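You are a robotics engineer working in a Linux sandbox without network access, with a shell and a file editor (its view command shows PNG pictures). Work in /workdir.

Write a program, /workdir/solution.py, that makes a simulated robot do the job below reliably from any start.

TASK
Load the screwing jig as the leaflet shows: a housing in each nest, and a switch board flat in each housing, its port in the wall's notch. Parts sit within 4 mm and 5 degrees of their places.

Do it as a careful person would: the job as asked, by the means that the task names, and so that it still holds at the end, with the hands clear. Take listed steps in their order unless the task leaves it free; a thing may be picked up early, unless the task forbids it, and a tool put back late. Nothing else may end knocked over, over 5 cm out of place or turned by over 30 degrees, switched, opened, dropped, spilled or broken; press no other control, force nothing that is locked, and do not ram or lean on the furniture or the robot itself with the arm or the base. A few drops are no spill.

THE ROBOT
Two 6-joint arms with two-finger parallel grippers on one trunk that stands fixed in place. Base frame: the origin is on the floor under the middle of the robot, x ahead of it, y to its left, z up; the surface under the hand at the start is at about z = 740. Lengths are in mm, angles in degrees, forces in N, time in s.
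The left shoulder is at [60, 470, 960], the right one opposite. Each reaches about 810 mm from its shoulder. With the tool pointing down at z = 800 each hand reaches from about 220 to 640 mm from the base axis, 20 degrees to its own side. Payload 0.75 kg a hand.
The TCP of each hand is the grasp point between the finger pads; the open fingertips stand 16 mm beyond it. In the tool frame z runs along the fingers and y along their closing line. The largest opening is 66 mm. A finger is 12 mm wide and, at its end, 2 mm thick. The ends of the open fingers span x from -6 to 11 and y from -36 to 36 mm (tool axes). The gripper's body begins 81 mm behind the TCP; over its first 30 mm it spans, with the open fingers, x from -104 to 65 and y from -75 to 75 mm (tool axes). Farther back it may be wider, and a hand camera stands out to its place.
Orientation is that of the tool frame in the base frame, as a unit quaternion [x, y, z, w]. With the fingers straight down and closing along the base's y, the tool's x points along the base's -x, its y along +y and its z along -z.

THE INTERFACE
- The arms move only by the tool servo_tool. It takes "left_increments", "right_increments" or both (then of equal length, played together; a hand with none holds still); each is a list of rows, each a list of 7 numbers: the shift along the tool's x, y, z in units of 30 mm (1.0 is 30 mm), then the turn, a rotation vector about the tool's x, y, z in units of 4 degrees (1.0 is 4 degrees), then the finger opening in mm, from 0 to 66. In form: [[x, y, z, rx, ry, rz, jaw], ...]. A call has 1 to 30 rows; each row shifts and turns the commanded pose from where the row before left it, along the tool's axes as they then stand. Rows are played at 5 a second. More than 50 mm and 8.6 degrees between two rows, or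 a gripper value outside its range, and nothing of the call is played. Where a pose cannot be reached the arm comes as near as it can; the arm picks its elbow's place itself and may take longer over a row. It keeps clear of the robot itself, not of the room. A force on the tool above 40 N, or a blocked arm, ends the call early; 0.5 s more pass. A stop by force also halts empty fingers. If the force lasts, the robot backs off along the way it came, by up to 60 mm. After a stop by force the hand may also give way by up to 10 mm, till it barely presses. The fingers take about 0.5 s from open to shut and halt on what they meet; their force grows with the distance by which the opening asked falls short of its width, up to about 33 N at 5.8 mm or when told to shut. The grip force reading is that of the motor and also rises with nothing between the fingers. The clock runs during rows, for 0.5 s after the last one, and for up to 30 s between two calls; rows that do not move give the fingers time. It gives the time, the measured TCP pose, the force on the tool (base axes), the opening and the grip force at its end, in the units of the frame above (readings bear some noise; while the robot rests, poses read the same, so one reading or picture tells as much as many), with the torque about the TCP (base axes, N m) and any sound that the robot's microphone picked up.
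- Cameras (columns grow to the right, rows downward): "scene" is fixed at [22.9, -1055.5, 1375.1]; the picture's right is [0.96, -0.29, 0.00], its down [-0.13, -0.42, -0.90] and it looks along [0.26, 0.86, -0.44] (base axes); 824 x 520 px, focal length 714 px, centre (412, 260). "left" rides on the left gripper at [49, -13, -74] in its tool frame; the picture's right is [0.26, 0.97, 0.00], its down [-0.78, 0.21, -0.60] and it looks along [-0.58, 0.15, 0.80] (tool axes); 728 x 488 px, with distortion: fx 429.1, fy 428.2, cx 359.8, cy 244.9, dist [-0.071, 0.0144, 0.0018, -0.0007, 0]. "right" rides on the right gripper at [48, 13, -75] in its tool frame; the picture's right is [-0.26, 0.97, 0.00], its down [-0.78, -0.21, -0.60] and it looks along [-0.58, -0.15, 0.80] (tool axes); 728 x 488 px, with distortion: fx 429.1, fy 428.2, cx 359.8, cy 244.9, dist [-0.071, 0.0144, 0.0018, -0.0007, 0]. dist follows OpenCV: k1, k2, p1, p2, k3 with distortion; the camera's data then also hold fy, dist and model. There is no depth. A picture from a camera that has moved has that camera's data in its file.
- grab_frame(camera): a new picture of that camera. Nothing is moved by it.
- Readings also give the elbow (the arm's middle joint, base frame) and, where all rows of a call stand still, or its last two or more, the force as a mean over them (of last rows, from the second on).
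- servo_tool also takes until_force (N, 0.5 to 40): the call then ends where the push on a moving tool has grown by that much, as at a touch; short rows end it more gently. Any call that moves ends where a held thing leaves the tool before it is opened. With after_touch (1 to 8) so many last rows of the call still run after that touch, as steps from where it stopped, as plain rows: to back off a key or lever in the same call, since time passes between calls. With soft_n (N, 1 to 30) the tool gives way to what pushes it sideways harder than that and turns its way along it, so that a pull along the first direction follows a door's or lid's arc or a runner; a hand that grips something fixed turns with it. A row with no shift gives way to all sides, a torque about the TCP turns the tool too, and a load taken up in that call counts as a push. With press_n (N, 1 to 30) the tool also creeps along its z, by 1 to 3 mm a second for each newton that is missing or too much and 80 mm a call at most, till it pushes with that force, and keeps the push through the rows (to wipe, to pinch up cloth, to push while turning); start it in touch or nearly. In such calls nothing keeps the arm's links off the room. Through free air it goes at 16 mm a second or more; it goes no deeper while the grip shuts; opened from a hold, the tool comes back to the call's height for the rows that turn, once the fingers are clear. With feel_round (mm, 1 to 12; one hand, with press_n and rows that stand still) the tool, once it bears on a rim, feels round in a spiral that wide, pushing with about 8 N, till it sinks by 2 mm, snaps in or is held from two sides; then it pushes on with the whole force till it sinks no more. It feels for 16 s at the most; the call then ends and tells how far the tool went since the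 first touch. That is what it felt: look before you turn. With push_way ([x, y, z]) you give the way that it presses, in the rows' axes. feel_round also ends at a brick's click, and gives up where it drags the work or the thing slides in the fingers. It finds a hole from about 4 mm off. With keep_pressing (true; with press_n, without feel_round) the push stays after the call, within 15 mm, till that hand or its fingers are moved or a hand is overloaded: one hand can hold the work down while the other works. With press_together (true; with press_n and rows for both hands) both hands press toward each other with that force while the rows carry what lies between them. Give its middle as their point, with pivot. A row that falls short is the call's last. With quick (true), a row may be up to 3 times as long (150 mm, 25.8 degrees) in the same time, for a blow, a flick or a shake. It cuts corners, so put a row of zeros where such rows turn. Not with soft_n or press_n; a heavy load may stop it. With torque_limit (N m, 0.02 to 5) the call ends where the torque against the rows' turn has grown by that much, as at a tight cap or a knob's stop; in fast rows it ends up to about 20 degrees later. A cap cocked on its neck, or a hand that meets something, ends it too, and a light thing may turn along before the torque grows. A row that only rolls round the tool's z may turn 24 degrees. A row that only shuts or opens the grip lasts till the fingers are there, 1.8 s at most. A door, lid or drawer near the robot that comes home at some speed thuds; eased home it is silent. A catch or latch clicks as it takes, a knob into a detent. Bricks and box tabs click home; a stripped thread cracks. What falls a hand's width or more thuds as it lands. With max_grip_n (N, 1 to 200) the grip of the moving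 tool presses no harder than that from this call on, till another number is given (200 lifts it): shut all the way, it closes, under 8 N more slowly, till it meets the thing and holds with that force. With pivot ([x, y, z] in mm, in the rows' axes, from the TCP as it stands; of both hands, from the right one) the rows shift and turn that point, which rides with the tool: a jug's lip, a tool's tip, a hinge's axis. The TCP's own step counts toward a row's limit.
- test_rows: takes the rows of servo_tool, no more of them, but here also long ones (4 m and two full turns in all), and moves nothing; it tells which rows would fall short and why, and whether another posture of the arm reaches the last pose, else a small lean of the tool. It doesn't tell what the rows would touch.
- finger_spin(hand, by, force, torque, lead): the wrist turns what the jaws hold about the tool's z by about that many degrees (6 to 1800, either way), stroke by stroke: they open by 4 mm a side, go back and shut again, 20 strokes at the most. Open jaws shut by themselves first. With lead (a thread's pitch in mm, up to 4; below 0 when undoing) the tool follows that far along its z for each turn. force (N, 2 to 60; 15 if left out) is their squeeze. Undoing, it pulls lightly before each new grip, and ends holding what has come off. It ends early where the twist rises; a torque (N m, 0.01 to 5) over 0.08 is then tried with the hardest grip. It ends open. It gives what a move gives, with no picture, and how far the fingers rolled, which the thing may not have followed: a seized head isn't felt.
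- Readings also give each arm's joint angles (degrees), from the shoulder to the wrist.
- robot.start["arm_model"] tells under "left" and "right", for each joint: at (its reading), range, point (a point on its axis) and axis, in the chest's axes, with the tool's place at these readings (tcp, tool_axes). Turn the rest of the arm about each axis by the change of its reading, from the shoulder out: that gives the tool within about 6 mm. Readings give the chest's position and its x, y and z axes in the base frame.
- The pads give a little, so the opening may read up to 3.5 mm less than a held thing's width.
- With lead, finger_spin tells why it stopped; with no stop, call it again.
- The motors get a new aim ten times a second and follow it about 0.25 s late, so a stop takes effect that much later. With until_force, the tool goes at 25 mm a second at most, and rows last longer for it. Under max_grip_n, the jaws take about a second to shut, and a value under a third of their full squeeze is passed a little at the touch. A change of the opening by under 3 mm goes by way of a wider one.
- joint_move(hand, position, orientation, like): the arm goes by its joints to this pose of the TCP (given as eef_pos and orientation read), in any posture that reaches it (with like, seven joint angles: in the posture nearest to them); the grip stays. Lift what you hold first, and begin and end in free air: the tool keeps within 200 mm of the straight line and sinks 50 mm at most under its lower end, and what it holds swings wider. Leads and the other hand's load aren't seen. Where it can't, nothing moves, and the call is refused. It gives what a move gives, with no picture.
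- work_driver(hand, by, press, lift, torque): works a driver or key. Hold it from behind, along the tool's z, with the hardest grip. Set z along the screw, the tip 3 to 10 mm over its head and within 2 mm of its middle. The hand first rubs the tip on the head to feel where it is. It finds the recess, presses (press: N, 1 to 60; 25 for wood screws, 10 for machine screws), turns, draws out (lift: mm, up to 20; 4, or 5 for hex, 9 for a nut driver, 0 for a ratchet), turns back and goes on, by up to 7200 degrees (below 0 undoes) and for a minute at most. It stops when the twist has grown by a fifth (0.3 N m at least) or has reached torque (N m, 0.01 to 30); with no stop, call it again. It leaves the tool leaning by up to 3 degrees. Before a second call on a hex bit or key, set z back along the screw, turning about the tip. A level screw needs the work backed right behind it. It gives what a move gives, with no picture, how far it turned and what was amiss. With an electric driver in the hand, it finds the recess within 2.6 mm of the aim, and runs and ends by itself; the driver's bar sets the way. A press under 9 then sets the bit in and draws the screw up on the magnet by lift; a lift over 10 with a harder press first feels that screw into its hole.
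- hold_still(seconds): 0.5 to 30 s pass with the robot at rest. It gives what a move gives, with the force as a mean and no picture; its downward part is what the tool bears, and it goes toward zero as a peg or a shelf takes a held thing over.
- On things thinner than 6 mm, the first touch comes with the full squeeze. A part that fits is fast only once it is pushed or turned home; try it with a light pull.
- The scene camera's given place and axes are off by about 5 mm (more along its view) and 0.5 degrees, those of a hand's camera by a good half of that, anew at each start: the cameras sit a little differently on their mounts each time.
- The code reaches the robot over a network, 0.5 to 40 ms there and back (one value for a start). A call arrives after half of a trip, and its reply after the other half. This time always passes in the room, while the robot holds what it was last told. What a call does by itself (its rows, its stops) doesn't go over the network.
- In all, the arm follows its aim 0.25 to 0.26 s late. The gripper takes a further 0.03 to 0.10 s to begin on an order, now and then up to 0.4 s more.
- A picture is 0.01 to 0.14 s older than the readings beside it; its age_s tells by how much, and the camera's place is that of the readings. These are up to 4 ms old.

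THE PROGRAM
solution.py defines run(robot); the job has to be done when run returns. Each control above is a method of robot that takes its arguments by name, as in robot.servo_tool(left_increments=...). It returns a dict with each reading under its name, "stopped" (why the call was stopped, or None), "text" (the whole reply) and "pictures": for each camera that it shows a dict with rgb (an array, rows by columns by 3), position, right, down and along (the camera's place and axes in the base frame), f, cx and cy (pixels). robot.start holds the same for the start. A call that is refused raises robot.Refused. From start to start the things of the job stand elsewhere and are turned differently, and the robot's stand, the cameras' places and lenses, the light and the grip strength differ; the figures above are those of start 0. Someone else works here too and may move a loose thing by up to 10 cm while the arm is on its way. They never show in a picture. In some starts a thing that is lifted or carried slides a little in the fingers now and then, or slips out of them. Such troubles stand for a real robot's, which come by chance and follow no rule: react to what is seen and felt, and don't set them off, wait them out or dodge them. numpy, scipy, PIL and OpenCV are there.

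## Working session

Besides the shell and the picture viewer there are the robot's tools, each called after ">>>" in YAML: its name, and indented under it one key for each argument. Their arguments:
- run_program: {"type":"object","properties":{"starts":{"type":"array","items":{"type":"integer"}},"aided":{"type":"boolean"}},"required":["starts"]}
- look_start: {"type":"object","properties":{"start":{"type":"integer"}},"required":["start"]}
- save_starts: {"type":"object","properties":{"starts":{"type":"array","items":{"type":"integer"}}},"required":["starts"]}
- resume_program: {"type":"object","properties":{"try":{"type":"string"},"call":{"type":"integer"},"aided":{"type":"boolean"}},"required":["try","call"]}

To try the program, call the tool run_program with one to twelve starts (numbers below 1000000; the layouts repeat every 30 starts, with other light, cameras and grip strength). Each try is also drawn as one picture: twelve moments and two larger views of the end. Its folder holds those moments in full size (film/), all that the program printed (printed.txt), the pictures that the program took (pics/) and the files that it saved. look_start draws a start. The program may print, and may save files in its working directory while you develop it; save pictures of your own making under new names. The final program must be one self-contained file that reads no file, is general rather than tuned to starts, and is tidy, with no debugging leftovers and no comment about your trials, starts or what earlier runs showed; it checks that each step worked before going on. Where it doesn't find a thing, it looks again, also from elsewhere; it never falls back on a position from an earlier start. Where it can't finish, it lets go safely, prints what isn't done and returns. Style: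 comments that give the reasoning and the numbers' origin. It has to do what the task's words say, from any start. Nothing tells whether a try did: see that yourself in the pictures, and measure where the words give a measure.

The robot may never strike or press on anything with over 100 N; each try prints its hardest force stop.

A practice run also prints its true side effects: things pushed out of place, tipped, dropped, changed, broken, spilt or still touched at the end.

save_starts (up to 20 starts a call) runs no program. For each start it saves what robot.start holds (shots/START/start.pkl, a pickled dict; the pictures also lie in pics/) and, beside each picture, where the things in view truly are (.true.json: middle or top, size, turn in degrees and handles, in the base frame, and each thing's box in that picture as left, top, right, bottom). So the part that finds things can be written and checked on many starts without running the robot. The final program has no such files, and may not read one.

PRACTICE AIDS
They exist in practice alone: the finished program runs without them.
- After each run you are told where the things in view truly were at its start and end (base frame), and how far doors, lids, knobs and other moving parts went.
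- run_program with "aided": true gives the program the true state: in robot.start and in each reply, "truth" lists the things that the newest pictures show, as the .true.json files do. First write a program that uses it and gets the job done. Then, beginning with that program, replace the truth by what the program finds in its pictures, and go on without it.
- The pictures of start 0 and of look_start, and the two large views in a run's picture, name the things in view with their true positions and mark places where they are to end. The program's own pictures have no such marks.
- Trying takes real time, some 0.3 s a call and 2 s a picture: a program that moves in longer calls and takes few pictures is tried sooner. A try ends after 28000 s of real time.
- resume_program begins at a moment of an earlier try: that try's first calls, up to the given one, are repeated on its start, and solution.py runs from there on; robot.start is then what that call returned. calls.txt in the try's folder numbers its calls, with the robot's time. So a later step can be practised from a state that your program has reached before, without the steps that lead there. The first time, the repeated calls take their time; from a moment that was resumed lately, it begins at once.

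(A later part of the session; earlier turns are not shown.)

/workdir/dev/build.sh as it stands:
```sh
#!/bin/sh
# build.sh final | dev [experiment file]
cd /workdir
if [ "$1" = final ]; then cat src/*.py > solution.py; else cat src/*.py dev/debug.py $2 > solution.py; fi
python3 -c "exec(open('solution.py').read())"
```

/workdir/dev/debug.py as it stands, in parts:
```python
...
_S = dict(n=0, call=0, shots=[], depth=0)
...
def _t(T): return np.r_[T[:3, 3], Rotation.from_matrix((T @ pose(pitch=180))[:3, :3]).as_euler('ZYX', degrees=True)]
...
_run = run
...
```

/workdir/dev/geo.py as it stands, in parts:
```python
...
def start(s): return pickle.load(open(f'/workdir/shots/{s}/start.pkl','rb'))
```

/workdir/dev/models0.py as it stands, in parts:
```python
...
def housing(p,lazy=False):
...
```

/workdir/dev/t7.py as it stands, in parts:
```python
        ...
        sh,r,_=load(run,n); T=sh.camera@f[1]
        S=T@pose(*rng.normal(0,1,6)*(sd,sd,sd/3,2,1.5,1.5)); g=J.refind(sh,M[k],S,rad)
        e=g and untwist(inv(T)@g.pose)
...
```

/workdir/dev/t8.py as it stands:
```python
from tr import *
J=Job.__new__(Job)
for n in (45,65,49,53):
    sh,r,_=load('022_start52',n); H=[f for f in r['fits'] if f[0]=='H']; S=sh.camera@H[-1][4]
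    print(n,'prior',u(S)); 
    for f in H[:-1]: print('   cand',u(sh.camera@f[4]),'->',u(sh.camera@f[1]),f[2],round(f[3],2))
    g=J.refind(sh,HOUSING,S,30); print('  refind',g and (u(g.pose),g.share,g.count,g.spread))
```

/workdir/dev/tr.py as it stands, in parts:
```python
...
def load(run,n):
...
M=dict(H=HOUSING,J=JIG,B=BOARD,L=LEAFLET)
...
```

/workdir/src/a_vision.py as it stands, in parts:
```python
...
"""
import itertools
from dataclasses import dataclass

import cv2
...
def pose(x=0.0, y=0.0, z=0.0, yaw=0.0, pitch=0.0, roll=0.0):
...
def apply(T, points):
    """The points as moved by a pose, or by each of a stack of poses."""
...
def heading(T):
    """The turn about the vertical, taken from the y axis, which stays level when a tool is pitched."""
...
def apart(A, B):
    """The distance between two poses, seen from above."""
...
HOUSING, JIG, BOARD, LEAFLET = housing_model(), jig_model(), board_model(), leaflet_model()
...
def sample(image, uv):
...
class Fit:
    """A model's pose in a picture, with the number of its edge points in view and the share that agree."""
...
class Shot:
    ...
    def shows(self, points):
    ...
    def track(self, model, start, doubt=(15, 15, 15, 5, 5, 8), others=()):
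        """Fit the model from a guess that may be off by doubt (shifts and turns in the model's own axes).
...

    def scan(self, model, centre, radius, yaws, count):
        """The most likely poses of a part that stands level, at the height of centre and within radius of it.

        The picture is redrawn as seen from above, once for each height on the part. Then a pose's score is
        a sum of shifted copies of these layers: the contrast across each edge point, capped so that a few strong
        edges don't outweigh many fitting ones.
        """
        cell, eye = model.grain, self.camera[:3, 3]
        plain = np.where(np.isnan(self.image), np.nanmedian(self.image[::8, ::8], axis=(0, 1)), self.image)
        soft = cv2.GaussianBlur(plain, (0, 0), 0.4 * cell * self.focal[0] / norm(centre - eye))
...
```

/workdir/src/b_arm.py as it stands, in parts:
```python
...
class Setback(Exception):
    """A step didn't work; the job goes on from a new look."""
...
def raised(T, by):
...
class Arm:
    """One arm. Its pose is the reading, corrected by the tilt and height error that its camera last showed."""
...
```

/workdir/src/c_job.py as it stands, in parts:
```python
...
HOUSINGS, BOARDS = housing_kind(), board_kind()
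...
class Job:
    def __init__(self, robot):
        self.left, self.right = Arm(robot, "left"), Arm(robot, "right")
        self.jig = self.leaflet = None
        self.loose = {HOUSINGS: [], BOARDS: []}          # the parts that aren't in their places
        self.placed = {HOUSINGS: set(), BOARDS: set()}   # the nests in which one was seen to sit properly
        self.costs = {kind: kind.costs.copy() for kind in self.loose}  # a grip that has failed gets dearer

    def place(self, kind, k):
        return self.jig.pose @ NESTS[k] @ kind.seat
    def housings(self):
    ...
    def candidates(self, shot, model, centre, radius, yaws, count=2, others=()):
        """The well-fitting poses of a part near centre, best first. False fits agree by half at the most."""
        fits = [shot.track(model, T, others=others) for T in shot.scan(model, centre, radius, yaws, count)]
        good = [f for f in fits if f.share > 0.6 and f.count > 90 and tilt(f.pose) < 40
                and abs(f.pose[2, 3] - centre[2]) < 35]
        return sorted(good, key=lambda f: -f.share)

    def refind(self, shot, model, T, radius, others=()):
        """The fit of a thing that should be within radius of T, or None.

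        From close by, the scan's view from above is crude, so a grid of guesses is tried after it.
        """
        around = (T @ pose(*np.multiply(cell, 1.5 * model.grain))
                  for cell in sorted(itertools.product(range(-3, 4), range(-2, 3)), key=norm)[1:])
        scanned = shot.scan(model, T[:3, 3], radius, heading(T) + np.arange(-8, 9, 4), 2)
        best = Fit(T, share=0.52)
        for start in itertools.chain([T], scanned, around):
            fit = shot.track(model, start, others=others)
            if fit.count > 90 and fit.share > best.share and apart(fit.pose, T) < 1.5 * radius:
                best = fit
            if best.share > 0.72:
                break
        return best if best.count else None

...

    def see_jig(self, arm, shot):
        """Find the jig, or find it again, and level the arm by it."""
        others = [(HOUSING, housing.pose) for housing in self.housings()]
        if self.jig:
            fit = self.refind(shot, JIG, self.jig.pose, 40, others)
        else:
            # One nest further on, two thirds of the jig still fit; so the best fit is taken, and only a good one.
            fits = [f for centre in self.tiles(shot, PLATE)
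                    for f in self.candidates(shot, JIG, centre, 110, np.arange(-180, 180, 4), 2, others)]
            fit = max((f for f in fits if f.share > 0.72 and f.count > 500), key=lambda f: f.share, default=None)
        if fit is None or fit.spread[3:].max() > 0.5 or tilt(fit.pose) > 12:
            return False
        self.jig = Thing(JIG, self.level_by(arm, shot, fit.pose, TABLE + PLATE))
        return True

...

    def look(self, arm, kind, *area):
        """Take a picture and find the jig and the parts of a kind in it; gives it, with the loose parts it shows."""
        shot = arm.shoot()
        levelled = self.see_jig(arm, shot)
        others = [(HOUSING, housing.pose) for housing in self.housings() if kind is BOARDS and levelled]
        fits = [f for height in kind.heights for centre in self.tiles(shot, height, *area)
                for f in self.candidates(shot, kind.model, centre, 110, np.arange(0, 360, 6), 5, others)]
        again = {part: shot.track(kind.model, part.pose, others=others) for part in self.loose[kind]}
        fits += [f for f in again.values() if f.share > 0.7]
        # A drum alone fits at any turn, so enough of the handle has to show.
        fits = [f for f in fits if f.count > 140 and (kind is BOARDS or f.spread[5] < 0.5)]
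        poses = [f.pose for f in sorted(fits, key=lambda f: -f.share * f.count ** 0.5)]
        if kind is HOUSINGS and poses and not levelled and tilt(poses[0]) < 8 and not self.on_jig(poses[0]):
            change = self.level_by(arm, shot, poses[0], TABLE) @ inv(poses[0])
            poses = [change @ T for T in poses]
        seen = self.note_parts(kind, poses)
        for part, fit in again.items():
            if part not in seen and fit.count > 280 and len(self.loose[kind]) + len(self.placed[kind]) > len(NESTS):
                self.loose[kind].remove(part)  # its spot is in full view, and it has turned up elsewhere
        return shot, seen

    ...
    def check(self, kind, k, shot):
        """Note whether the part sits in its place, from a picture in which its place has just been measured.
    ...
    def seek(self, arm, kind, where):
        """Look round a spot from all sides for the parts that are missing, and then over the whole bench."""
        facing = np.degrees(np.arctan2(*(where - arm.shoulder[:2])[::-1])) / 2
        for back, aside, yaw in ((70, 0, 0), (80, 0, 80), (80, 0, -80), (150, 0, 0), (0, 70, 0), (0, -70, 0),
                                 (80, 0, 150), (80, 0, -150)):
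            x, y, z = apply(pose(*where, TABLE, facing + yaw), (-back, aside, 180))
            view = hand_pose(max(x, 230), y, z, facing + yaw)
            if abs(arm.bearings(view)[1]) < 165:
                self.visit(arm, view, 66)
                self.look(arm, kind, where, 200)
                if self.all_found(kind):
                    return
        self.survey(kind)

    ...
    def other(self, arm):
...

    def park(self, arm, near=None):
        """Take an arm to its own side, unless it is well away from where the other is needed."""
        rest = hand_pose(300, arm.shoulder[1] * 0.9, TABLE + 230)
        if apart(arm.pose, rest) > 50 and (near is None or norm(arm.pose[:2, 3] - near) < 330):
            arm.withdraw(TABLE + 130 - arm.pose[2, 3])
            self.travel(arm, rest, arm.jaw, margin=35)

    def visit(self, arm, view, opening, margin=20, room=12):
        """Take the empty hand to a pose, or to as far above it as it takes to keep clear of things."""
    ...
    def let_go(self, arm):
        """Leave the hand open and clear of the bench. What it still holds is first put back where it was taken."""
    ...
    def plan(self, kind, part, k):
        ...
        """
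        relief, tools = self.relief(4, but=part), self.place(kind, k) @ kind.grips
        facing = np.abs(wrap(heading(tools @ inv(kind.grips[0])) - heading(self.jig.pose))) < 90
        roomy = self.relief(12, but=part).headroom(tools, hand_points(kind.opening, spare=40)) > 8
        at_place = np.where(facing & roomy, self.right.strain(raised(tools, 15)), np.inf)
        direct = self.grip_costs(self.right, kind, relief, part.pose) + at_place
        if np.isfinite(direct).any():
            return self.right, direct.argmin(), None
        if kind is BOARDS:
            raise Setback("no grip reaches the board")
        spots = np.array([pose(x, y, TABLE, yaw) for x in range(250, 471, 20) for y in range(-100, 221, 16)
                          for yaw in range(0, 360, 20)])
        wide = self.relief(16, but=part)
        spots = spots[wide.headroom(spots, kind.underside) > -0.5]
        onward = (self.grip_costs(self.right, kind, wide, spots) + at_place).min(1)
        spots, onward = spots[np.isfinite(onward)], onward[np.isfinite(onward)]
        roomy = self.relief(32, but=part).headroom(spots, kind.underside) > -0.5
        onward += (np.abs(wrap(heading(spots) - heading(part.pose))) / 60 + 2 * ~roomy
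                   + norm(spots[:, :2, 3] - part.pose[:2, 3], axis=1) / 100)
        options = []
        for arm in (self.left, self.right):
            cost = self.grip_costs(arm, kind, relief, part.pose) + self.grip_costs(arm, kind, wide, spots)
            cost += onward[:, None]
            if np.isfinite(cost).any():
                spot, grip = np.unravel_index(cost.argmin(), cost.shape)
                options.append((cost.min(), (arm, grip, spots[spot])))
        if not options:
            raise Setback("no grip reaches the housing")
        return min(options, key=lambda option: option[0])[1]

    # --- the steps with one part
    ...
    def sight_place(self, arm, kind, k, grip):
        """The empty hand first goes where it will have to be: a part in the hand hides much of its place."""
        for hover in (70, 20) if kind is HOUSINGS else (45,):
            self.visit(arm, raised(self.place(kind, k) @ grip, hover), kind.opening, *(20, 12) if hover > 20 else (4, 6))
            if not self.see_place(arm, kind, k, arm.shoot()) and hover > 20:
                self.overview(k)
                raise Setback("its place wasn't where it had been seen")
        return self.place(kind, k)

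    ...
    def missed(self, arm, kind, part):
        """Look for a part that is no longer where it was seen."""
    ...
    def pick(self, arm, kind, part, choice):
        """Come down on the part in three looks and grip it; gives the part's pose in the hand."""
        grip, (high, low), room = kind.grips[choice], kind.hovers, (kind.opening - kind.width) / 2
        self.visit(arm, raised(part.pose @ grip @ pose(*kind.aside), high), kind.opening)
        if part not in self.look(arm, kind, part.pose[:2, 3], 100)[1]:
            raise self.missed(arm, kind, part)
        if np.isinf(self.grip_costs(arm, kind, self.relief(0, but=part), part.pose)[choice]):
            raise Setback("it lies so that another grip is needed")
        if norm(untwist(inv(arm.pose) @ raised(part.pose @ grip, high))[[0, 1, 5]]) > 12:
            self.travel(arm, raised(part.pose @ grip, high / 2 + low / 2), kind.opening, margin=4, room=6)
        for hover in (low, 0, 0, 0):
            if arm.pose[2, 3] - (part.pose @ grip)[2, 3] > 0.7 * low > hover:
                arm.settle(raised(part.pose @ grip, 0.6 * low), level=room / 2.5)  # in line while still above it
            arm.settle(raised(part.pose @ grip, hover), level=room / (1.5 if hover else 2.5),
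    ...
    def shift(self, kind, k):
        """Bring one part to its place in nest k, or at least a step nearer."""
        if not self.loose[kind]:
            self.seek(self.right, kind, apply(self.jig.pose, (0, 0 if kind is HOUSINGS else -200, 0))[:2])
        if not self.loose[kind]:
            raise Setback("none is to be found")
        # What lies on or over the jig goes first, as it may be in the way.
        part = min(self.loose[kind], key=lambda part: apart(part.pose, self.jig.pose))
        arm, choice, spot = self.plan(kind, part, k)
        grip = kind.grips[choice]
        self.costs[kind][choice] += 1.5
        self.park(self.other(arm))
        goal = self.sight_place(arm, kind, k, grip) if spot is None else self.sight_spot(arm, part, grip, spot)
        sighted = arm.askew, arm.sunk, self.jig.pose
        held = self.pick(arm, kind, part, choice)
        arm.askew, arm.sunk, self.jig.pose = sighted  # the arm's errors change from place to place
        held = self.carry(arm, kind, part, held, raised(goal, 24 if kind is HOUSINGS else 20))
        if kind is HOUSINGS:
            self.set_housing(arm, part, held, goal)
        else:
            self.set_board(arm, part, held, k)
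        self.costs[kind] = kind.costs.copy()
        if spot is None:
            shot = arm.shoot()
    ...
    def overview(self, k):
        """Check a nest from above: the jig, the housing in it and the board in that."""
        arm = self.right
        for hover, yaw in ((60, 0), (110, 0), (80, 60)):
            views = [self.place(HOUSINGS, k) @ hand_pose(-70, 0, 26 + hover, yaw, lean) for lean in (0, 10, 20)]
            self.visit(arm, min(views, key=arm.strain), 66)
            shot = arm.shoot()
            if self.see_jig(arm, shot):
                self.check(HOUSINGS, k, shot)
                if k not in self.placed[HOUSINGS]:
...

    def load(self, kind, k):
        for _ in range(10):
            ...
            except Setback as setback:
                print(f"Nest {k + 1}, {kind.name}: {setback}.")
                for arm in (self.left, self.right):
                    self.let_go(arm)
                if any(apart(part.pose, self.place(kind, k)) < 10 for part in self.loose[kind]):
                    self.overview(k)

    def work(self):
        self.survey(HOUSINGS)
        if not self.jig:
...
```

```bash
cd /workdir/dev; cat lib.py; python3 t8.py; python3 show.py 022_start52 2 -r 45 49 53 65
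```

```text
import sys,glob,pickle,json,time
sys.path.insert(0,'/workdir/dev')
exec(''.join(open(f).read() for f in sorted(glob.glob('/workdir/src/*.py'))))
np.set_printoptions(suppress=True,linewidth=200,precision=2)
def toolT(d,side):
    T=np.eye(4); T[:3,:3]=Rotation.from_quat(d[side+'_orientation']).as_matrix(); T[:3,3]=d[side+'_eef_pos']; return T
def camT(p):
    T=np.eye(4); T[:3,:3]=Rotation.from_matrix(np.c_[p['right'],p['down'],p['along']]).as_matrix(); T[:3,3]=p['position']; return T
def paint(sh,items,sc=1,crop=None,base=None):
    im=(np.nan_to_num(sh.image,nan=0) if base is None else base)[...,::-1].clip(0,255).astype(np.uint8); P=[]
    for m,T,*o in items:
        f=sh.edges(m,T,2,o[0] if o else ())
        if f is not None: P+=[(p,(255,0,0) if w<.3 else (0,255,255) if abs(d)<1 else (0,0,255)) for p,d,w in zip(f[1],f[3],f[4])]
    lo=np.zeros(2,int)
    if crop and P:
        uv=np.array([p for p,c in P]); lo=np.maximum(uv.min(0)-10,0).astype(int); hi=(uv.max(0)+10).astype(int); im=im[lo[1]:hi[1],lo[0]:hi[0]]; sc=crop/max(im.shape)
    im=cv2.resize(np.ascontiguousarray(im),None,fx=sc,fy=sc,interpolation=cv2.INTER_CUBIC)
    for p,c in P:
        q=((p-lo+.5)*sc-.5)*8; cv2.circle(im,(int(q[0]),int(q[1])),8,c,-1,cv2.LINE_AA,3)
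    return np.ascontiguousarray(im[::-1,::-1])
def sheet(T,nc,out='/tmp/m0.png'):
    H=max(t.shape[0] for t in T);W=max(t.shape[1] for t in T)
    O=np.zeros((H*((len(T)+nc-1)//nc),W*nc,3),np.uint8)
    for i,t in enumerate(T): O[i//nc*H:i//nc*H+t.shape[0],i%nc*W:i%nc*W+t.shape[1]]=t
    cv2.imwrite(out,O)
45 prior [382.84 123.75 745.24  98.26  -0.55   0.2 ]
   cand [394.84 143.75 743.   102.     0.     0.  ] -> [399.32 131.08 754.77  96.7   -0.24  -2.29] 359 0.31
   cand [410.84 163.75 743.    90.     0.     0.  ] -> [407.96 160.83 739.73  88.51   4.47   5.05] 384 0.15
   cand [402.84 119.75 743.   -96.     0.     0.  ] -> [402.83 122.45 747.84 -96.96   2.33   3.36] 461 0.13
   cand [386.84 167.75 743.   180.     0.     0.  ] -> [ 391.04  168.71  739.41 -179.13    4.62   -5.69] 416 0.11
   cand [422.84 207.75 743.    72.     0.     0.  ] -> [422.38 201.86 743.12  72.87   3.63   0.23] 421 0.11
  refind None
65 prior [382.66 123.87 745.26  98.42  -0.55   0.14]
   cand [386.66 135.87 743.   102.     0.     0.  ] -> [393.22 128.9  748.88  97.51   0.93  -1.31] 380 0.3
   cand [398.66 107.87 743.   -96.     0.     0.  ] -> [399.99 112.96 739.19 -98.16   5.15   1.27] 496 0.08
   cand [406.66 155.87 743.    90.     0.     0.  ] -> [407.62 165.75 728.14  90.05   3.23  -1.55] 420 0.16
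   cand [414.66 187.87 743.    84.     0.     0.  ] -> [409.15 180.34 748.73  85.27   1.71   3.05] 430 0.11
   cand [394.66  59.87 743.   -96.     0.     0.  ] -> [393.85  61.57 740.7  -95.12  -1.19   0.88] 432 0.16
  refind (array([394.47, 123.17, 752.34,  96.23,  -1.15,   0.12]), np.float64(0.9132791327913279), 369, array([0.23, 0.14, 0.15, 0.2 , 0.17, 0.08]))
49 prior [385.14 121.99 739.32  98.13  -0.18  -0.67]
   cand [389.14 133.99 743.   102.     0.     0.  ] -> [393.05 129.82 747.47  97.06   1.17   0.06] 380 0.3
   cand [401.14 105.99 743.   -90.     0.     0.  ] -> [401.22 107.17 744.59 -91.14   4.82   1.42] 499 0.1
   cand [381.14 157.99 743.   102.     0.     0.  ] -> [388.24 149.96 735.73  99.53   8.15  -1.93] 410 0.14
   cand [405.14 153.99 743.    90.     0.     0.  ] -> [405.22 152.95 736.27  89.26   6.93  -1.92] 421 0.15
   cand [397.14  57.99 743.   -90.     0.     0.  ] -> [394.68  62.58 739.05 -94.    -0.68   0.42] 437 0.16
  refind (array([395.03, 122.78, 751.54,  96.07,  -1.16,   0.09]), np.float64(0.9078947368421053), 380, array([0.23, 0.14, 0.14, 0.18, 0.16, 0.08]))
53 prior [385.12 122.06 739.67  98.02  -0.25  -0.59]
   cand [393.12 142.06 743.   102.     0.     0.  ] -> [398.92 129.64 754.52  96.3    0.53  -1.74] 348 0.3
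   cand [417.12 162.06 743.    84.     0.     0.  ] -> [410.96 176.82 727.39  89.19   0.61   8.88] 390 0.16
   cand [389.12 166.06 743.   180.     0.     0.  ] -> [391.94 150.11 756.7  173.96  -2.72   3.71] 420 0.11
   cand [417.12 194.06 743.    72.     0.     0.  ] -> [418.69 182.61 757.84  70.68  -4.87   0.07] 417 0.08
   cand [417.12 138.06 743.    54.     0.     0.  ] -> [417.47 147.57 740.51  52.88  -3.48   3.25] 373 0.16
  refind None
```

View /tmp/m0.png

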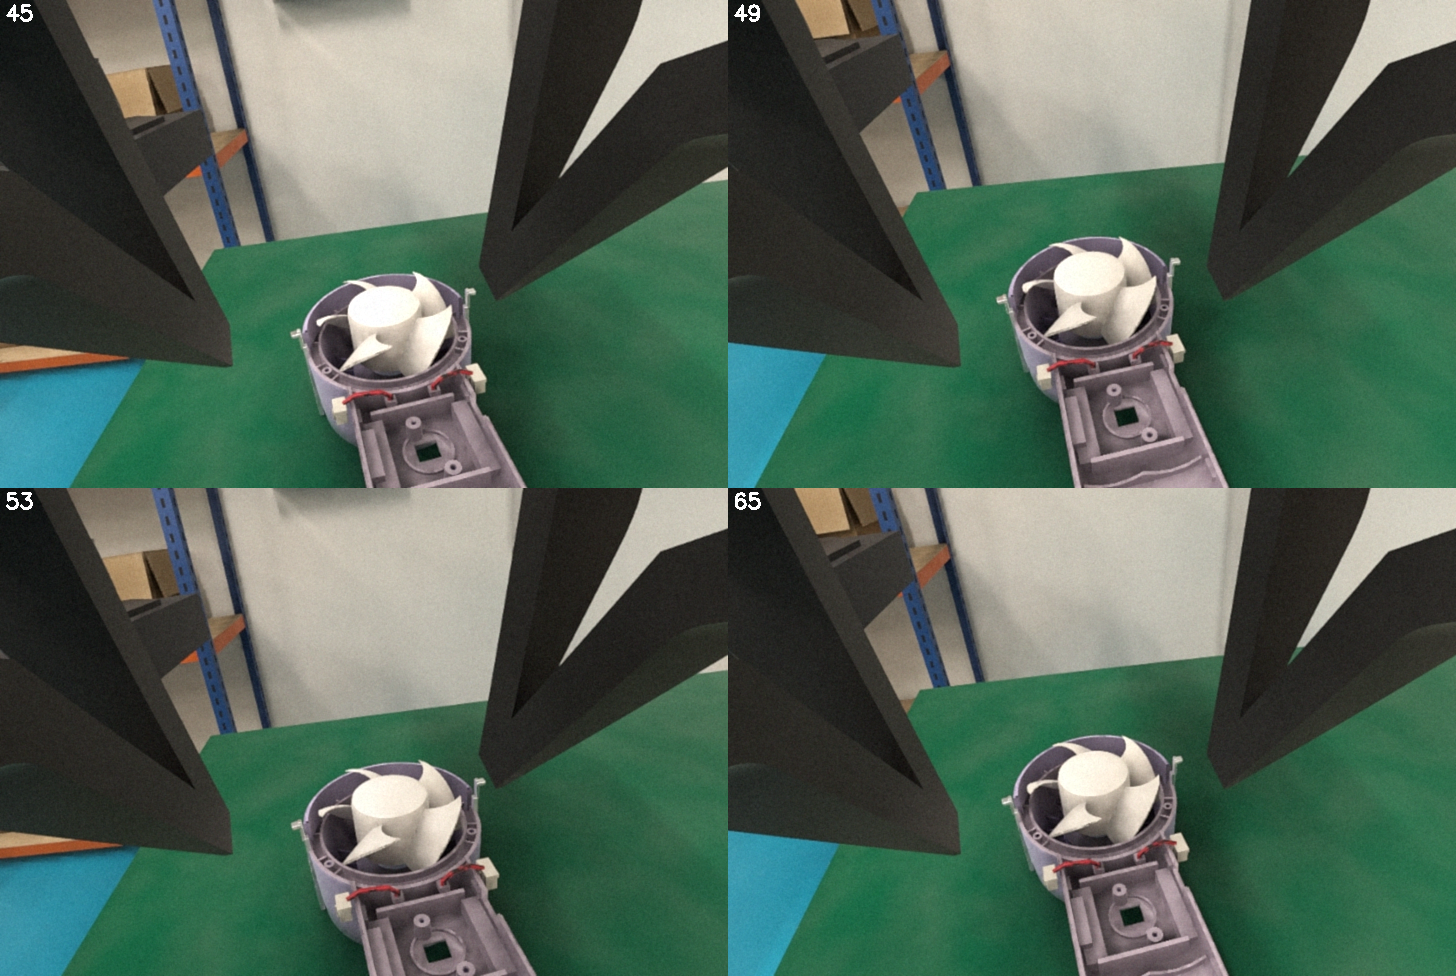

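```bash
cd /workdir/dev; cat > t9.py <<'E'
from tr import *
J=Job.__new__(Job)
for n in (45,65,49,53):
    sh,r,_=load('022_start52',n); H=[f for f in r['fits'] if f[0]=='H']; S=sh.camera@H[0][1]
    c=apply(S,HOUSING.points.mean(0)); d=c-sh.camera[:3,3]; d/=norm(d)
    print(n,[ (k,round(sh.track(HOUSING,pose(*d*k)@S).share,2)) for k in (-20,-16,-12,-8,-4,0,4,8)])
    S=sh.camera@H[0][4]
    print(n,[ (k,round(sh.track(HOUSING,pose(*d*k)@S).share,2)) for k in (-32,-28,-24,-20,-16,-12,-8,-4,0,4,8)])
E
python3 t9.py
```

```text
45 [(-20, np.float64(0.86)), (-16, np.float64(0.86)), (-12, np.float64(0.86)), (-8, np.float64(0.31)), (-4, np.float64(0.32)), (0, np.float64(0.31)), (4, np.float64(0.31)), (8, np.float64(0.31))]
45 [(-32, np.float64(0.31)), (-28, np.float64(0.31)), (-24, np.float64(0.31)), (-20, np.float64(0.31)), (-16, np.float64(0.31)), (-12, np.float64(0.31)), (-8, np.float64(0.31)), (-4, np.float64(0.31)), (0, np.float64(0.31)), (4, np.float64(0.28)), (8, np.float64(0.29))]
65 [(-20, np.float64(0.91)), (-16, np.float64(0.91)), (-12, np.float64(0.91)), (-8, np.float64(0.27)), (-4, np.float64(0.28)), (0, np.float64(0.29)), (4, np.float64(0.28)), (8, np.float64(0.34))]
65 [(-32, np.float64(0.91)), (-28, np.float64(0.29)), (-24, np.float64(0.31)), (-20, np.float64(0.31)), (-16, np.float64(0.3)), (-12, np.float64(0.29)), (-8, np.float64(0.3)), (-4, np.float64(0.29)), (0, np.float64(0.3)), (4, np.float64(0.3)), (8, np.float64(0.29))]
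49 [(-20, np.float64(0.91)), (-16, np.float64(0.91)), (-12, np.float64(0.3)), (-8, np.float64(0.29)), (-4, np.float64(0.29)), (0, np.float64(0.3)), (4, np.float64(0.3)), (8, np.float64(0.29))]
49 [(-32, np.float64(0.91)), (-28, np.float64(0.91)), (-24, np.float64(0.91)), (-20, np.float64(0.32)), (-16, np.float64(0.3)), (-12, np.float64(0.29)), (-8, np.float64(0.29)), (-4, np.float64(0.3)), (0, np.float64(0.3)), (4, np.float64(0.29)), (8, np.float64(0.29))]
53 [(-20, np.float64(0.88)), (-16, np.float64(0.3)), (-12, np.float64(0.29)), (-8, np.float64(0.32)), (-4, np.float64(0.28)), (0, np.float64(0.29)), (4, np.float64(0.29)), (8, np.float64(0.3))]
53 [(-32, np.float64(0.29)), (-28, np.float64(0.3)), (-24, np.float64(0.31)), (-20, np.float64(0.28)), (-16, np.float64(0.31)), (-12, np.float64(0.28)), (-8, np.float64(0.29)), (-4, np.float64(0.28)), (0, np.float64(0.3)), (4, np.float64(0.28)), (8, np.float64(0.28))]
```

```bash
cd /workdir/dev; cat > t10.py <<'E'
# robustness of search with height errors, with / without hops
from tr import *
import random
random.seed(1); rng=np.random.default_rng(0); J=Job.__new__(Job); cases=[]
for run in sorted(glob.glob('/workdir/runs/02[012]*')):
    for r in pickle.load(open(run+'/shots.pkl','rb')):
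        for k in 'HB':
            f=[f for f in r['fits'] if f[0]==k and f[3]>.7 and f[2]>200 and 130<norm(f[1][:3,3])<330]
            if f and r['opening']>12 and not (k=='H' and r['opening']<50):
                f=max(f,key=lambda f:f[3]); T=r['tool']@r['mount']@f[1]
                cases.append((run[14:],r['n'],k,f))
def hop(sh,model,f,hops,least):
    if f.share<least: return f
    for h in hops:
        if f.share>.7: break
        d=apply(f.pose,model.points.mean(0))-sh.camera[:3,3]
        g=sh.track(model,pose(*d*h)@f.pose)
        if g.share>f.share+.02 and g.count>90: f=g
    return f
for k,sd in (('H',10),('B',8)):
    C=random.sample([c for c in cases if c[2]==k],int(sys.argv[1])); res=[]
    for run,n,_,f in C:
        sh,r,_=load(run,n); T=sh.camera@f[1]; c=T[:3,3]+rng.normal(0,1,3)*(10,10,sd)+(0,0,3*(k=='H'))
        F=[sh.track(M[k],S) for S in sh.scan(M[k],c,110,np.arange(0,360,6),5)]
        row=[]
        for hops in ((),(-.1,.1),(-.1,.1,-.05,.05),(-.06,.06,-.12,.12),(-.12,.12,-.06,.06,-.18,.18)):
            G=[hop(sh,M[k],g,hops,.2) for g in F]
            row.append(any(g.share>.6 and norm((g.pose-T)[:3,3])<5 for g in G))
        res.append(row)
        if not all(row): print(k,run,n,'far %d'%norm(f[1][:3,3]),'dz %.0f'%(c[2]-T[2,3]),np.array(row,int),[(round(float(g.share),2),int(norm((g.pose-T)[:3,3]))) for g in F])
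    print(k,np.sum(res,0),len(res))
E
time python3 t10.py 80
```

```text
H 020_start43 114 far 212 dz -9 [0 1 1 1 1] [(0.33, 6), (0.16, 39), (0.14, 85), (0.13, 53), (0.17, 98)]
H 022_start57 76 far 206 dz -4 [0 1 1 1 1] [(0.33, 6), (0.45, 97), (0.24, 14), (0.15, 89), (0.17, 27)]
H 022_start48 31 far 183 dz 23 [0 0 0 0 0] [(0.24, 26), (0.11, 50), (0.13, 104), (0.13, 29), (0.15, 77)]
H 021_start38 35 far 184 dz 20 [0 0 0 0 0] [(0.17, 35), (0.13, 28), (0.09, 40), (0.16, 93), (0.07, 55)]
H 020_start31 12 far 215 dz 21 [0 0 0 0 0] [(0.17, 22), (0.15, 71), (0.13, 41), (0.23, 139), (0.08, 64)]
H 022_start57 36 far 158 dz -8 [0 0 0 1 1] [(0.28, 8), (0.18, 13), (0.1, 17), (0.12, 73), (0.12, 38)]
H 020_start30 22 far 212 dz 20 [0 0 0 0 0] [(0.17, 19), (0.11, 48), (0.18, 22), (0.12, 69), (0.13, 128)]
H 022_start48 6 far 183 dz -10 [0 1 1 1 1] [(0.28, 16), (0.23, 7), (0.11, 66), (0.13, 144), (0.14, 64)]
H 021_start38 15 far 184 dz 12 [0 0 0 0 0] [(0.2, 14), (0.21, 28), (0.14, 66), (0.11, 54), (0.21, 112)]
H 021_start42 6 far 180 dz -3 [0 1 1 1 1] [(0.33, 9), (0.11, 53), (0.12, 13), (0.13, 65), (0.14, 21)]
H 022_start57 19 far 185 dz 15 [0 0 0 0 0] [(0.21, 15), (0.16, 29), (0.12, 50), (0.13, 74), (0.1, 55)]
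H 022_start56 33 far 160 dz -16 [0 1 1 1 1] [(0.13, 42), (0.16, 44), (0.27, 10), (0.11, 17), (0.13, 60)]
H 021_start44 43 far 166 dz -12 [0 1 1 1 1] [(0.14, 34), (0.25, 10), (0.09, 21), (0.14, 82), (0.16, 41)]
H 022_start51 38 far 183 dz -9 [0 1 1 1 1] [(0.32, 10), (0.14, 38), (0.13, 23), (0.12, 69), (0.18, 34)]
H 021_start36 42 far 166 dz -12 [0 1 1 1 1] [(0.31, 8), (0.1, 37), (0.18, 34), (0.15, 5), (0.09, 75)]
H 021_start42 40 far 195 dz 14 [0 1 1 1 1] [(0.35, 12), (0.29, 7), (0.16, 72), (0.13, 29), (0.07, 43)]
H 020_start31 16 far 163 dz -10 [0 1 1 1 1] [(0.26, 9), (0.22, 10), (0.15, 81), (0.14, 53), (0.16, 45)]
H 021_start36 7 far 167 dz 17 [0 0 0 0 0] [(0.21, 27), (0.16, 12), (0.09, 39), (0.11, 42), (0.17, 83)]
H 022_start52 8 far 162 dz 19 [0 0 0 0 0] [(0.13, 21), (0.12, 67), (0.25, 35), (0.16, 96), (0.16, 72)]
H 020_start43 34 far 185 dz -15 [0 0 0 0 0] [(0.19, 48), (0.11, 99), (0.14, 13), (0.18, 58), (0.16, 49)]
H 021_start34 61 far 156 dz -8 [0 0 0 0 0] [(0.14, 17), (0.14, 25), (0.11, 64), (0.14, 79), (0.1, 99)]
H [59 69 69 70 70] 80
B [80 80 80 80 80] 80
real	4m14.666s
user	3m55.323s
sys	0m18.984s
```

```bash
cd /workdir; cp -r src /tmp/src_022; python3 - <<'E'
import re
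p='src/a_vision.py'; s=open(p).read()
s=s.replace('''    def scan(self, model, centre, radius, yaws, count):
''','''    def fit(self, model, start, others=()):
        """Track from a rough guess.

        A fit that agrees only in part has often caught one side of the thing at the wrong distance. So it is tried
        again from nearer and from farther along the line of sight.
        """
        best = self.track(model, start, others=others)
        for hop in (-0.1, 0.1, -0.05, 0.05):
            if 0.2 < best.share < 0.7:
                sight = apply(best.pose, model.points.mean(0)) - self.camera[:3, 3]
                fit = self.track(model, pose(*hop * sight) @ best.pose, others=others)
                if fit.count > 90 and fit.share > best.share + 0.02:
                    best = fit
        return best

    def scan(self, model, centre, radius, yaws, count):
''')
open(p,'w').write(s)
p='src/c_job.py'; s=open(p).read()
s=s.replace("fits = [shot.track(model, T, others=others) for T in shot.scan(model, centre, radius, yaws, count)]","fits = [shot.fit(model, T, others) for T in shot.scan(model, centre, radius, yaws, count)]")
old=s[s.index("        From close by, the scan's view from above is crude"):s.index("            if fit.count > 90 and fit.share > best.share and apart(fit.pose, T)")]
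new='''        The arm's height error changes by up to 15 mm with its posture, so the scan is made at three heights. From
        close by its view from above is crude, so a grid of guesses is tried last.
        """
        scanned = (guess for rise in (0, 12, -12)
                   for guess in shot.scan(model, T[:3, 3] + (0, 0, rise), radius, heading(T) + np.arange(-8, 9, 4), 2))
        around = (T @ pose(*np.multiply(cell, 1.5 * model.grain))
                  for cell in sorted(itertools.product(range(-3, 4), range(-2, 3)), key=norm)[1:])
        best = Fit(T, share=0.52)
        for fit in itertools.chain((shot.fit(model, guess, others) for guess in itertools.chain([T], scanned)),
                                   (shot.track(model, guess, others=others) for guess in around)):
'''
s=s.replace(old,new)
open(p,'w').write(s)
E
cd dev; python3 t8.py | grep refind; sed -i 's/(sd,sd,sd\/3,2,1.5,1.5)/(sd,sd,sd,2,1.5,1.5)/; s/02\[01\]/02[012]/' t7.py; time timeout 560 python3 t7.py 50
```

```text
  refind (array([400.22, 124.05, 757.81,  95.22,  -1.92,  -0.14]), np.float64(0.8533724340175953), 341, array([0.24, 0.13, 0.15, 0.18, 0.16, 0.09]))
  refind (array([394.48, 123.18, 752.34,  96.23,  -1.16,   0.1 ]), np.float64(0.9132791327913279), 369, array([0.23, 0.14, 0.15, 0.19, 0.17, 0.08]))
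  refind (array([395.02, 122.72, 751.56,  96.07,  -1.13,   0.09]), np.float64(0.9078947368421053), 380, array([0.23, 0.14, 0.14, 0.18, 0.16, 0.08]))
  refind (array([399.75, 123.55, 757.07,  95.2 ,  -1.82,  -0.17]), np.float64(0.8746177370030581), 327, array([0.24, 0.13, 0.15, 0.17, 0.17, 0.1 ]))
H 50 50 1.54s []
B 50 50 0.45s []
J 020_start33 40 was 0.83 [11.  5. 21.] None
J 022_start39 69 was 0.82 [19. -3.  0.] None
J 022_start50 82 was 0.71 [-10.  13.  -2.] None
J 021_start46 33 was 0.90 [-0. -0. -5.] None
J 022_start55 43 was 0.87 [ 2.  6. -3.] None
J 020_start30 91 was 0.85 [1. 2. 1.] None
J 022_start57 40 was 0.89 [-24.  -1.   1.] None
J 021_start36 46 was 0.82 [ 4. -3.  4.] None
J 022_start48 36 was 0.86 [-5.  7. -4.] None
J 41 50 3.62s [(0.78, 0), (0.71, 0), (0.69, 0)]
real	4m40.928s
user	4m40.735s
sys	0m0.180s
```

View /workdir/start0/pics/000_scene.png

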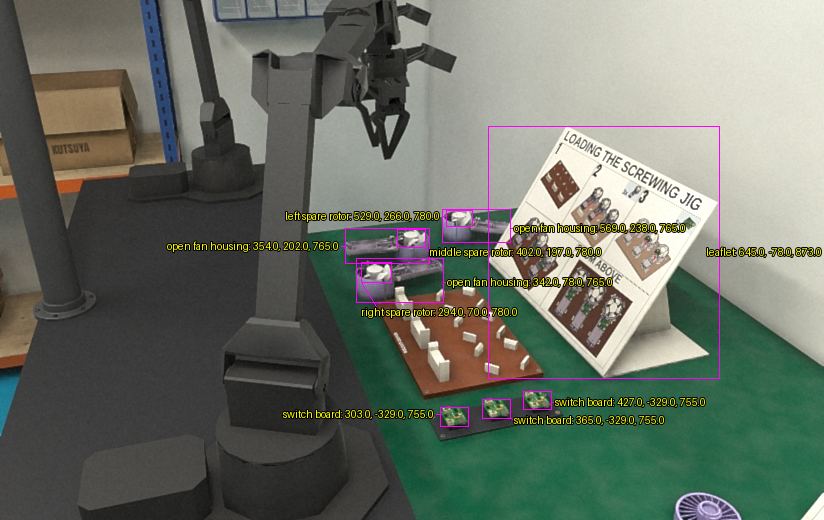

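```bash
cd /workdir; ls; ls shots | head -40 | tr '\n' ' '; ls shots/1 shots/1/pics; python3 - <<'E'
import json,glob,numpy as np
R={}
for f in glob.glob('shots/*/pics/*scene*.true.json'):
    d=json.load(open(f)); 
    if not R: print(str(d)[:900])
    for t in (d if isinstance(d,list) else d.get('things',d)):
        p=t.get('middle') or t.get('top'); R.setdefault(t['name'],[]).append(p)
for k,v in R.items(): v=np.array(v); print(k,len(v),v.min(0),v.max(0))
E
```

```text
dev
pics
runs
shots
solution.py
src
start0
v2
v3
0 1 10 11 12 13 14 15 16 17 18 19 2 20 21 22 23 24 25 26 27 28 29 3 4 5 6 7 8 9 shots/1:
pics
start.pkl

shots/1/pics:
000_left.json
000_left.png
000_left.true.json
000_right.json
000_right.png
000_right.true.json
000_scene.json
000_scene.png
000_scene.true.json
{'time_s': 0.0, 'things': [{'name': 'open fan housing', 'centre': [463.0, 31.0, 765.0], 'size': [78.0, 167.0, 50.0], 'yaw': 36.0, 'tilt': 0, 'foot_top_z': [740.0, 790.0], 'box': [350, 293, 426, 369]}, {'name': 'switch board', 'centre': [353.0, -329.0, 755.0], 'size': [35.0, 28.0, 9.0], 'yaw': -90.0, 'tilt': 0, 'foot_top_z': [751.0, 760.0], 'box': [484, 245, 501, 255]}, {'name': 'open fan housing', 'centre': [426.0, 185.0, 765.0], 'size': [78.0, 167.0, 50.0], 'yaw': -90.0, 'tilt': 0, 'foot_top_z': [740.0, 790.0], 'box': [307, 347, 458, 417]}, {'name': 'switch board', 'centre': [415.0, -329.0, 755.0], 'size': [35.0, 28.0, 9.0], 'yaw': -90.0, 'tilt': 0, 'foot_top_z': [751.0, 760.0], 'box': [449, 243, 467, 252]}, {'name': 'open fan housing', 'centre': [510.0, 314.0, 765.0], 'size': [78.0, 167.0, 50.0], 'yaw': -86.0, 'tilt': 0, 'foot_top_z': [740.0, 790.0], 'box': [175, 398, 351, 483]}, {'namTraceback (most recent call last):
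  File "<stdin>", line 8, in <module>
    return umr_minimum(a, axis, None, out, keepdims, initial, where)
TypeError: '<=' not supported between instances of 'NoneType' and 'NoneType'
```

```bash
cd /workdir; python3 - <<'E'
p='src/c_job.py'; s=open(p).read()
def rep(a,b):
    global s
    assert s.count(a)==1,(s.count(a),a); s=s.replace(a,b)
rep('''        self.costs = {kind: kind.costs.copy() for kind in self.loose}  # a grip that has failed gets dearer
''','''        self.costs = {kind: kind.costs.copy() for kind in self.loose}  # a grip that has failed gets dearer
        self.setbacks = 0                                # since a part was last set down
''')
rep('''    def see_jig(self, arm, shot):
        """Find the jig, or find it again, and level the arm by it."""
        others = [(HOUSING, housing.pose) for housing in self.housings()]
        if self.jig:
            fit = self.refind(shot, JIG, self.jig.pose, 40, others)
        else:
''','''    def see_jig(self, arm, shot, anywhere=False):
        """Find the jig, or find it again, and level the arm by it."""
        others = [(HOUSING, housing.pose) for housing in self.housings()]
        fit = self.jig and self.refind(shot, JIG, self.jig.pose, 40, others)
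        if fit is None and (anywhere or not self.jig):
''')
rep('''    def look(self, arm, kind, *area):
        """Take a picture and find the jig and the parts of a kind in it; gives it, with the loose parts it shows."""
''','''    def look(self, arm, kind, *area, wanted=None):
        """Take a picture and find the jig and the parts of a kind in it; gives it, with the loose parts it shows.

        A wanted part is searched for more thoroughly, round where it was last seen.
        """
''')
rep('''        fits += [f for f in again.values() if f.share > 0.7]
''','''        fits += [f for f in again.values() if f.share > 0.7]
        if wanted and not any(apart(f.pose, wanted.pose) < kind.spacing for f in fits):
            fits += filter(None, [self.refind(shot, kind.model, wanted.pose, 25, others)])
''')
rep('''        self.visit(arm, raised(part.pose @ grip @ pose(*kind.aside), high), kind.opening)
        if part not in self.look(arm, kind, part.pose[:2, 3], 100)[1]:
''','''        higher = 20 * (self.setbacks % 3)  # a view that didn't serve isn't repeated
        self.visit(arm, raised(part.pose @ grip @ pose(*kind.aside), high + higher), kind.opening)
        if part not in self.look(arm, kind, part.pose[:2, 3], 100, wanted=part)[1]:
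''')
rep('''        if kind is BOARDS:
            raise Setback("no grip reaches the board")
''','''        if kind is BOARDS:
            return None
''')
rep('''        if not options:
            raise Setback("no grip reaches the housing")
        return min(options, key=lambda option: option[0])[1]
''','''        return min(options, key=lambda option: option[0], default=(None, None))[1]
''')
rep('''        part = min(self.loose[kind], key=lambda part: apart(part.pose, self.jig.pose))
        arm, choice, spot = self.plan(kind, part, k)
''','''        for part in sorted(self.loose[kind], key=lambda part: apart(part.pose, self.jig.pose)):
            if plan := self.plan(kind, part, k):
                break
        else:
            self.seek(self.nearer(part), kind, part.pose[:2, 3])
            raise Setback("no grip reaches it")
        arm, choice, spot = plan
''')
rep('''        self.costs[kind] = kind.costs.copy()
        if spot is None:''','''        self.costs[kind], self.setbacks = kind.costs.copy(), 0
        if spot is None:''')
rep('''    def park(self, arm, near=None):''','''    def nearer(self, part):
        return min(self.left, self.right, key=lambda arm: norm(part.pose[:3, 3] - arm.shoulder))

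    def park(self, arm, near=None):''')
rep('''        facing = np.degrees(np.arctan2(*(where - arm.shoulder[:2])[::-1])) / 2
''','''        self.park(self.other(arm))
        facing = np.degrees(np.arctan2(*(where - arm.shoulder[:2])[::-1])) / 2
''')
rep('''        for hover, yaw in ((60, 0), (110, 0), (80, 60)):
''','''        for hover, yaw in ((60, 0), (110, 0), (80, 60), (200, 0)):
''')
rep('''            if self.see_jig(arm, shot):
                self.check(HOUSINGS, k, shot)''','''            if self.see_jig(arm, shot, anywhere=hover > 150):
                self.check(HOUSINGS, k, shot)''')
rep('''                print(f"Nest {k + 1}, {kind.name}: {setback}.")
                for arm in (self.left, self.right):
                    self.let_go(arm)
''','''                print(f"Nest {k + 1}, {kind.name}: {setback}.")
                self.setbacks += 1
                for arm in (self.left, self.right):
                    lost = arm.jaw == 0 and arm.opening < 3
                    self.let_go(arm)
                    if lost:
                        self.missed(arm, kind, arm.taken[0])
''')
rep('''            self.visit(arm, raised(self.place(kind, k) @ grip, hover), kind.opening, *(20, 12) if hover > 20 else (4, 6))
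''','''            margin, room = (20, 12) if hover > 20 else (4, 6)
            self.visit(arm, raised(self.place(kind, k) @ grip, hover), kind.opening, margin, room)
''')
open(p,'w').write(s)
E
cat > dev/drop.py <<'E'

# ---- dev experiment: open the jaws on the way, to exercise the recovery
def experiment(robot):
    rng = np.random.default_rng(int(abs(robot.start['left_eef_pos'][0] * 10)))
    plan = {id(HOUSINGS): [int(rng.integers(0, 3))], id(BOARDS): [0, 2]}; count = {id(HOUSINGS): 0, id(BOARDS): 0}
    carry, play = Job.carry, Arm.play
    def c(self, arm, kind, *a):
        n = count[id(kind)]; count[id(kind)] += 1
        _S['drop'] = n in plan[id(kind)]
        return carry(self, arm, kind, *a)
    def p(self, aims, **k):
        if _S.pop('drop', False):
            n = int(rng.integers(1, len(aims))); play(self, aims[:n]); print('DROP at', n, len(aims), _t(self.pose))
            self.jaw = self.opening + 7; play(self, [aims[n - 1]] * 3); self.jaw = 0
            if self.opening < 30: play(self, [aims[n - 1]] * 3)
            else: self.opening = 0; self.jaw = 55; play(self, [raised(aims[n - 1], 10 * i) for i in range(1, 5)]); self.jaw = 0; self.opening = 0
            raise Setback('dropped on purpose')
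        play(self, aims, **k)
    Job.carry, Arm.play = c, p
    _run(robot)
E
dev/build.sh dev dev/drop.py
```

```text
(no output)
```

```bash
cd /workdir; python3 - <<'E'
p='src/c_job.py'; s=open(p).read()
old=s[s.index("    def load(self, kind, k):"):s.index("    def work(self):")]
new='''    def recover(self, kind, k):
        """Free the hands after a setback, and see where the part has got to."""
        for arm in (self.left, self.right):
            lost = arm.jaw == 0 and arm.opening < 3
            self.let_go(arm)
            if lost:
                self.missed(arm, kind, arm.taken[0])
        if any(apart(part.pose, self.place(kind, k)) < 10 for part in self.loose[kind]):
            self.overview(k)

    def load(self, kind, k):
        for _ in range(10):
            if k in self.placed[kind]:
                return
            try:
                self.shift(kind, k)
            except Setback as setback:
                print(f"Nest {k + 1}, {kind.name}: {setback}.")
                self.setbacks += 1
                with suppress(Setback):
                    self.recover(kind, k)

'''
s=s.replace(old,new); open(p,'w').write(s)
p='src/a_vision.py'; s=open(p).read()
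s=s.replace("import itertools\n","import itertools\nfrom contextlib import suppress\n"); open(p,'w').write(s)
E
dev/build.sh dev dev/drop.py
```

```text
(no output)
```

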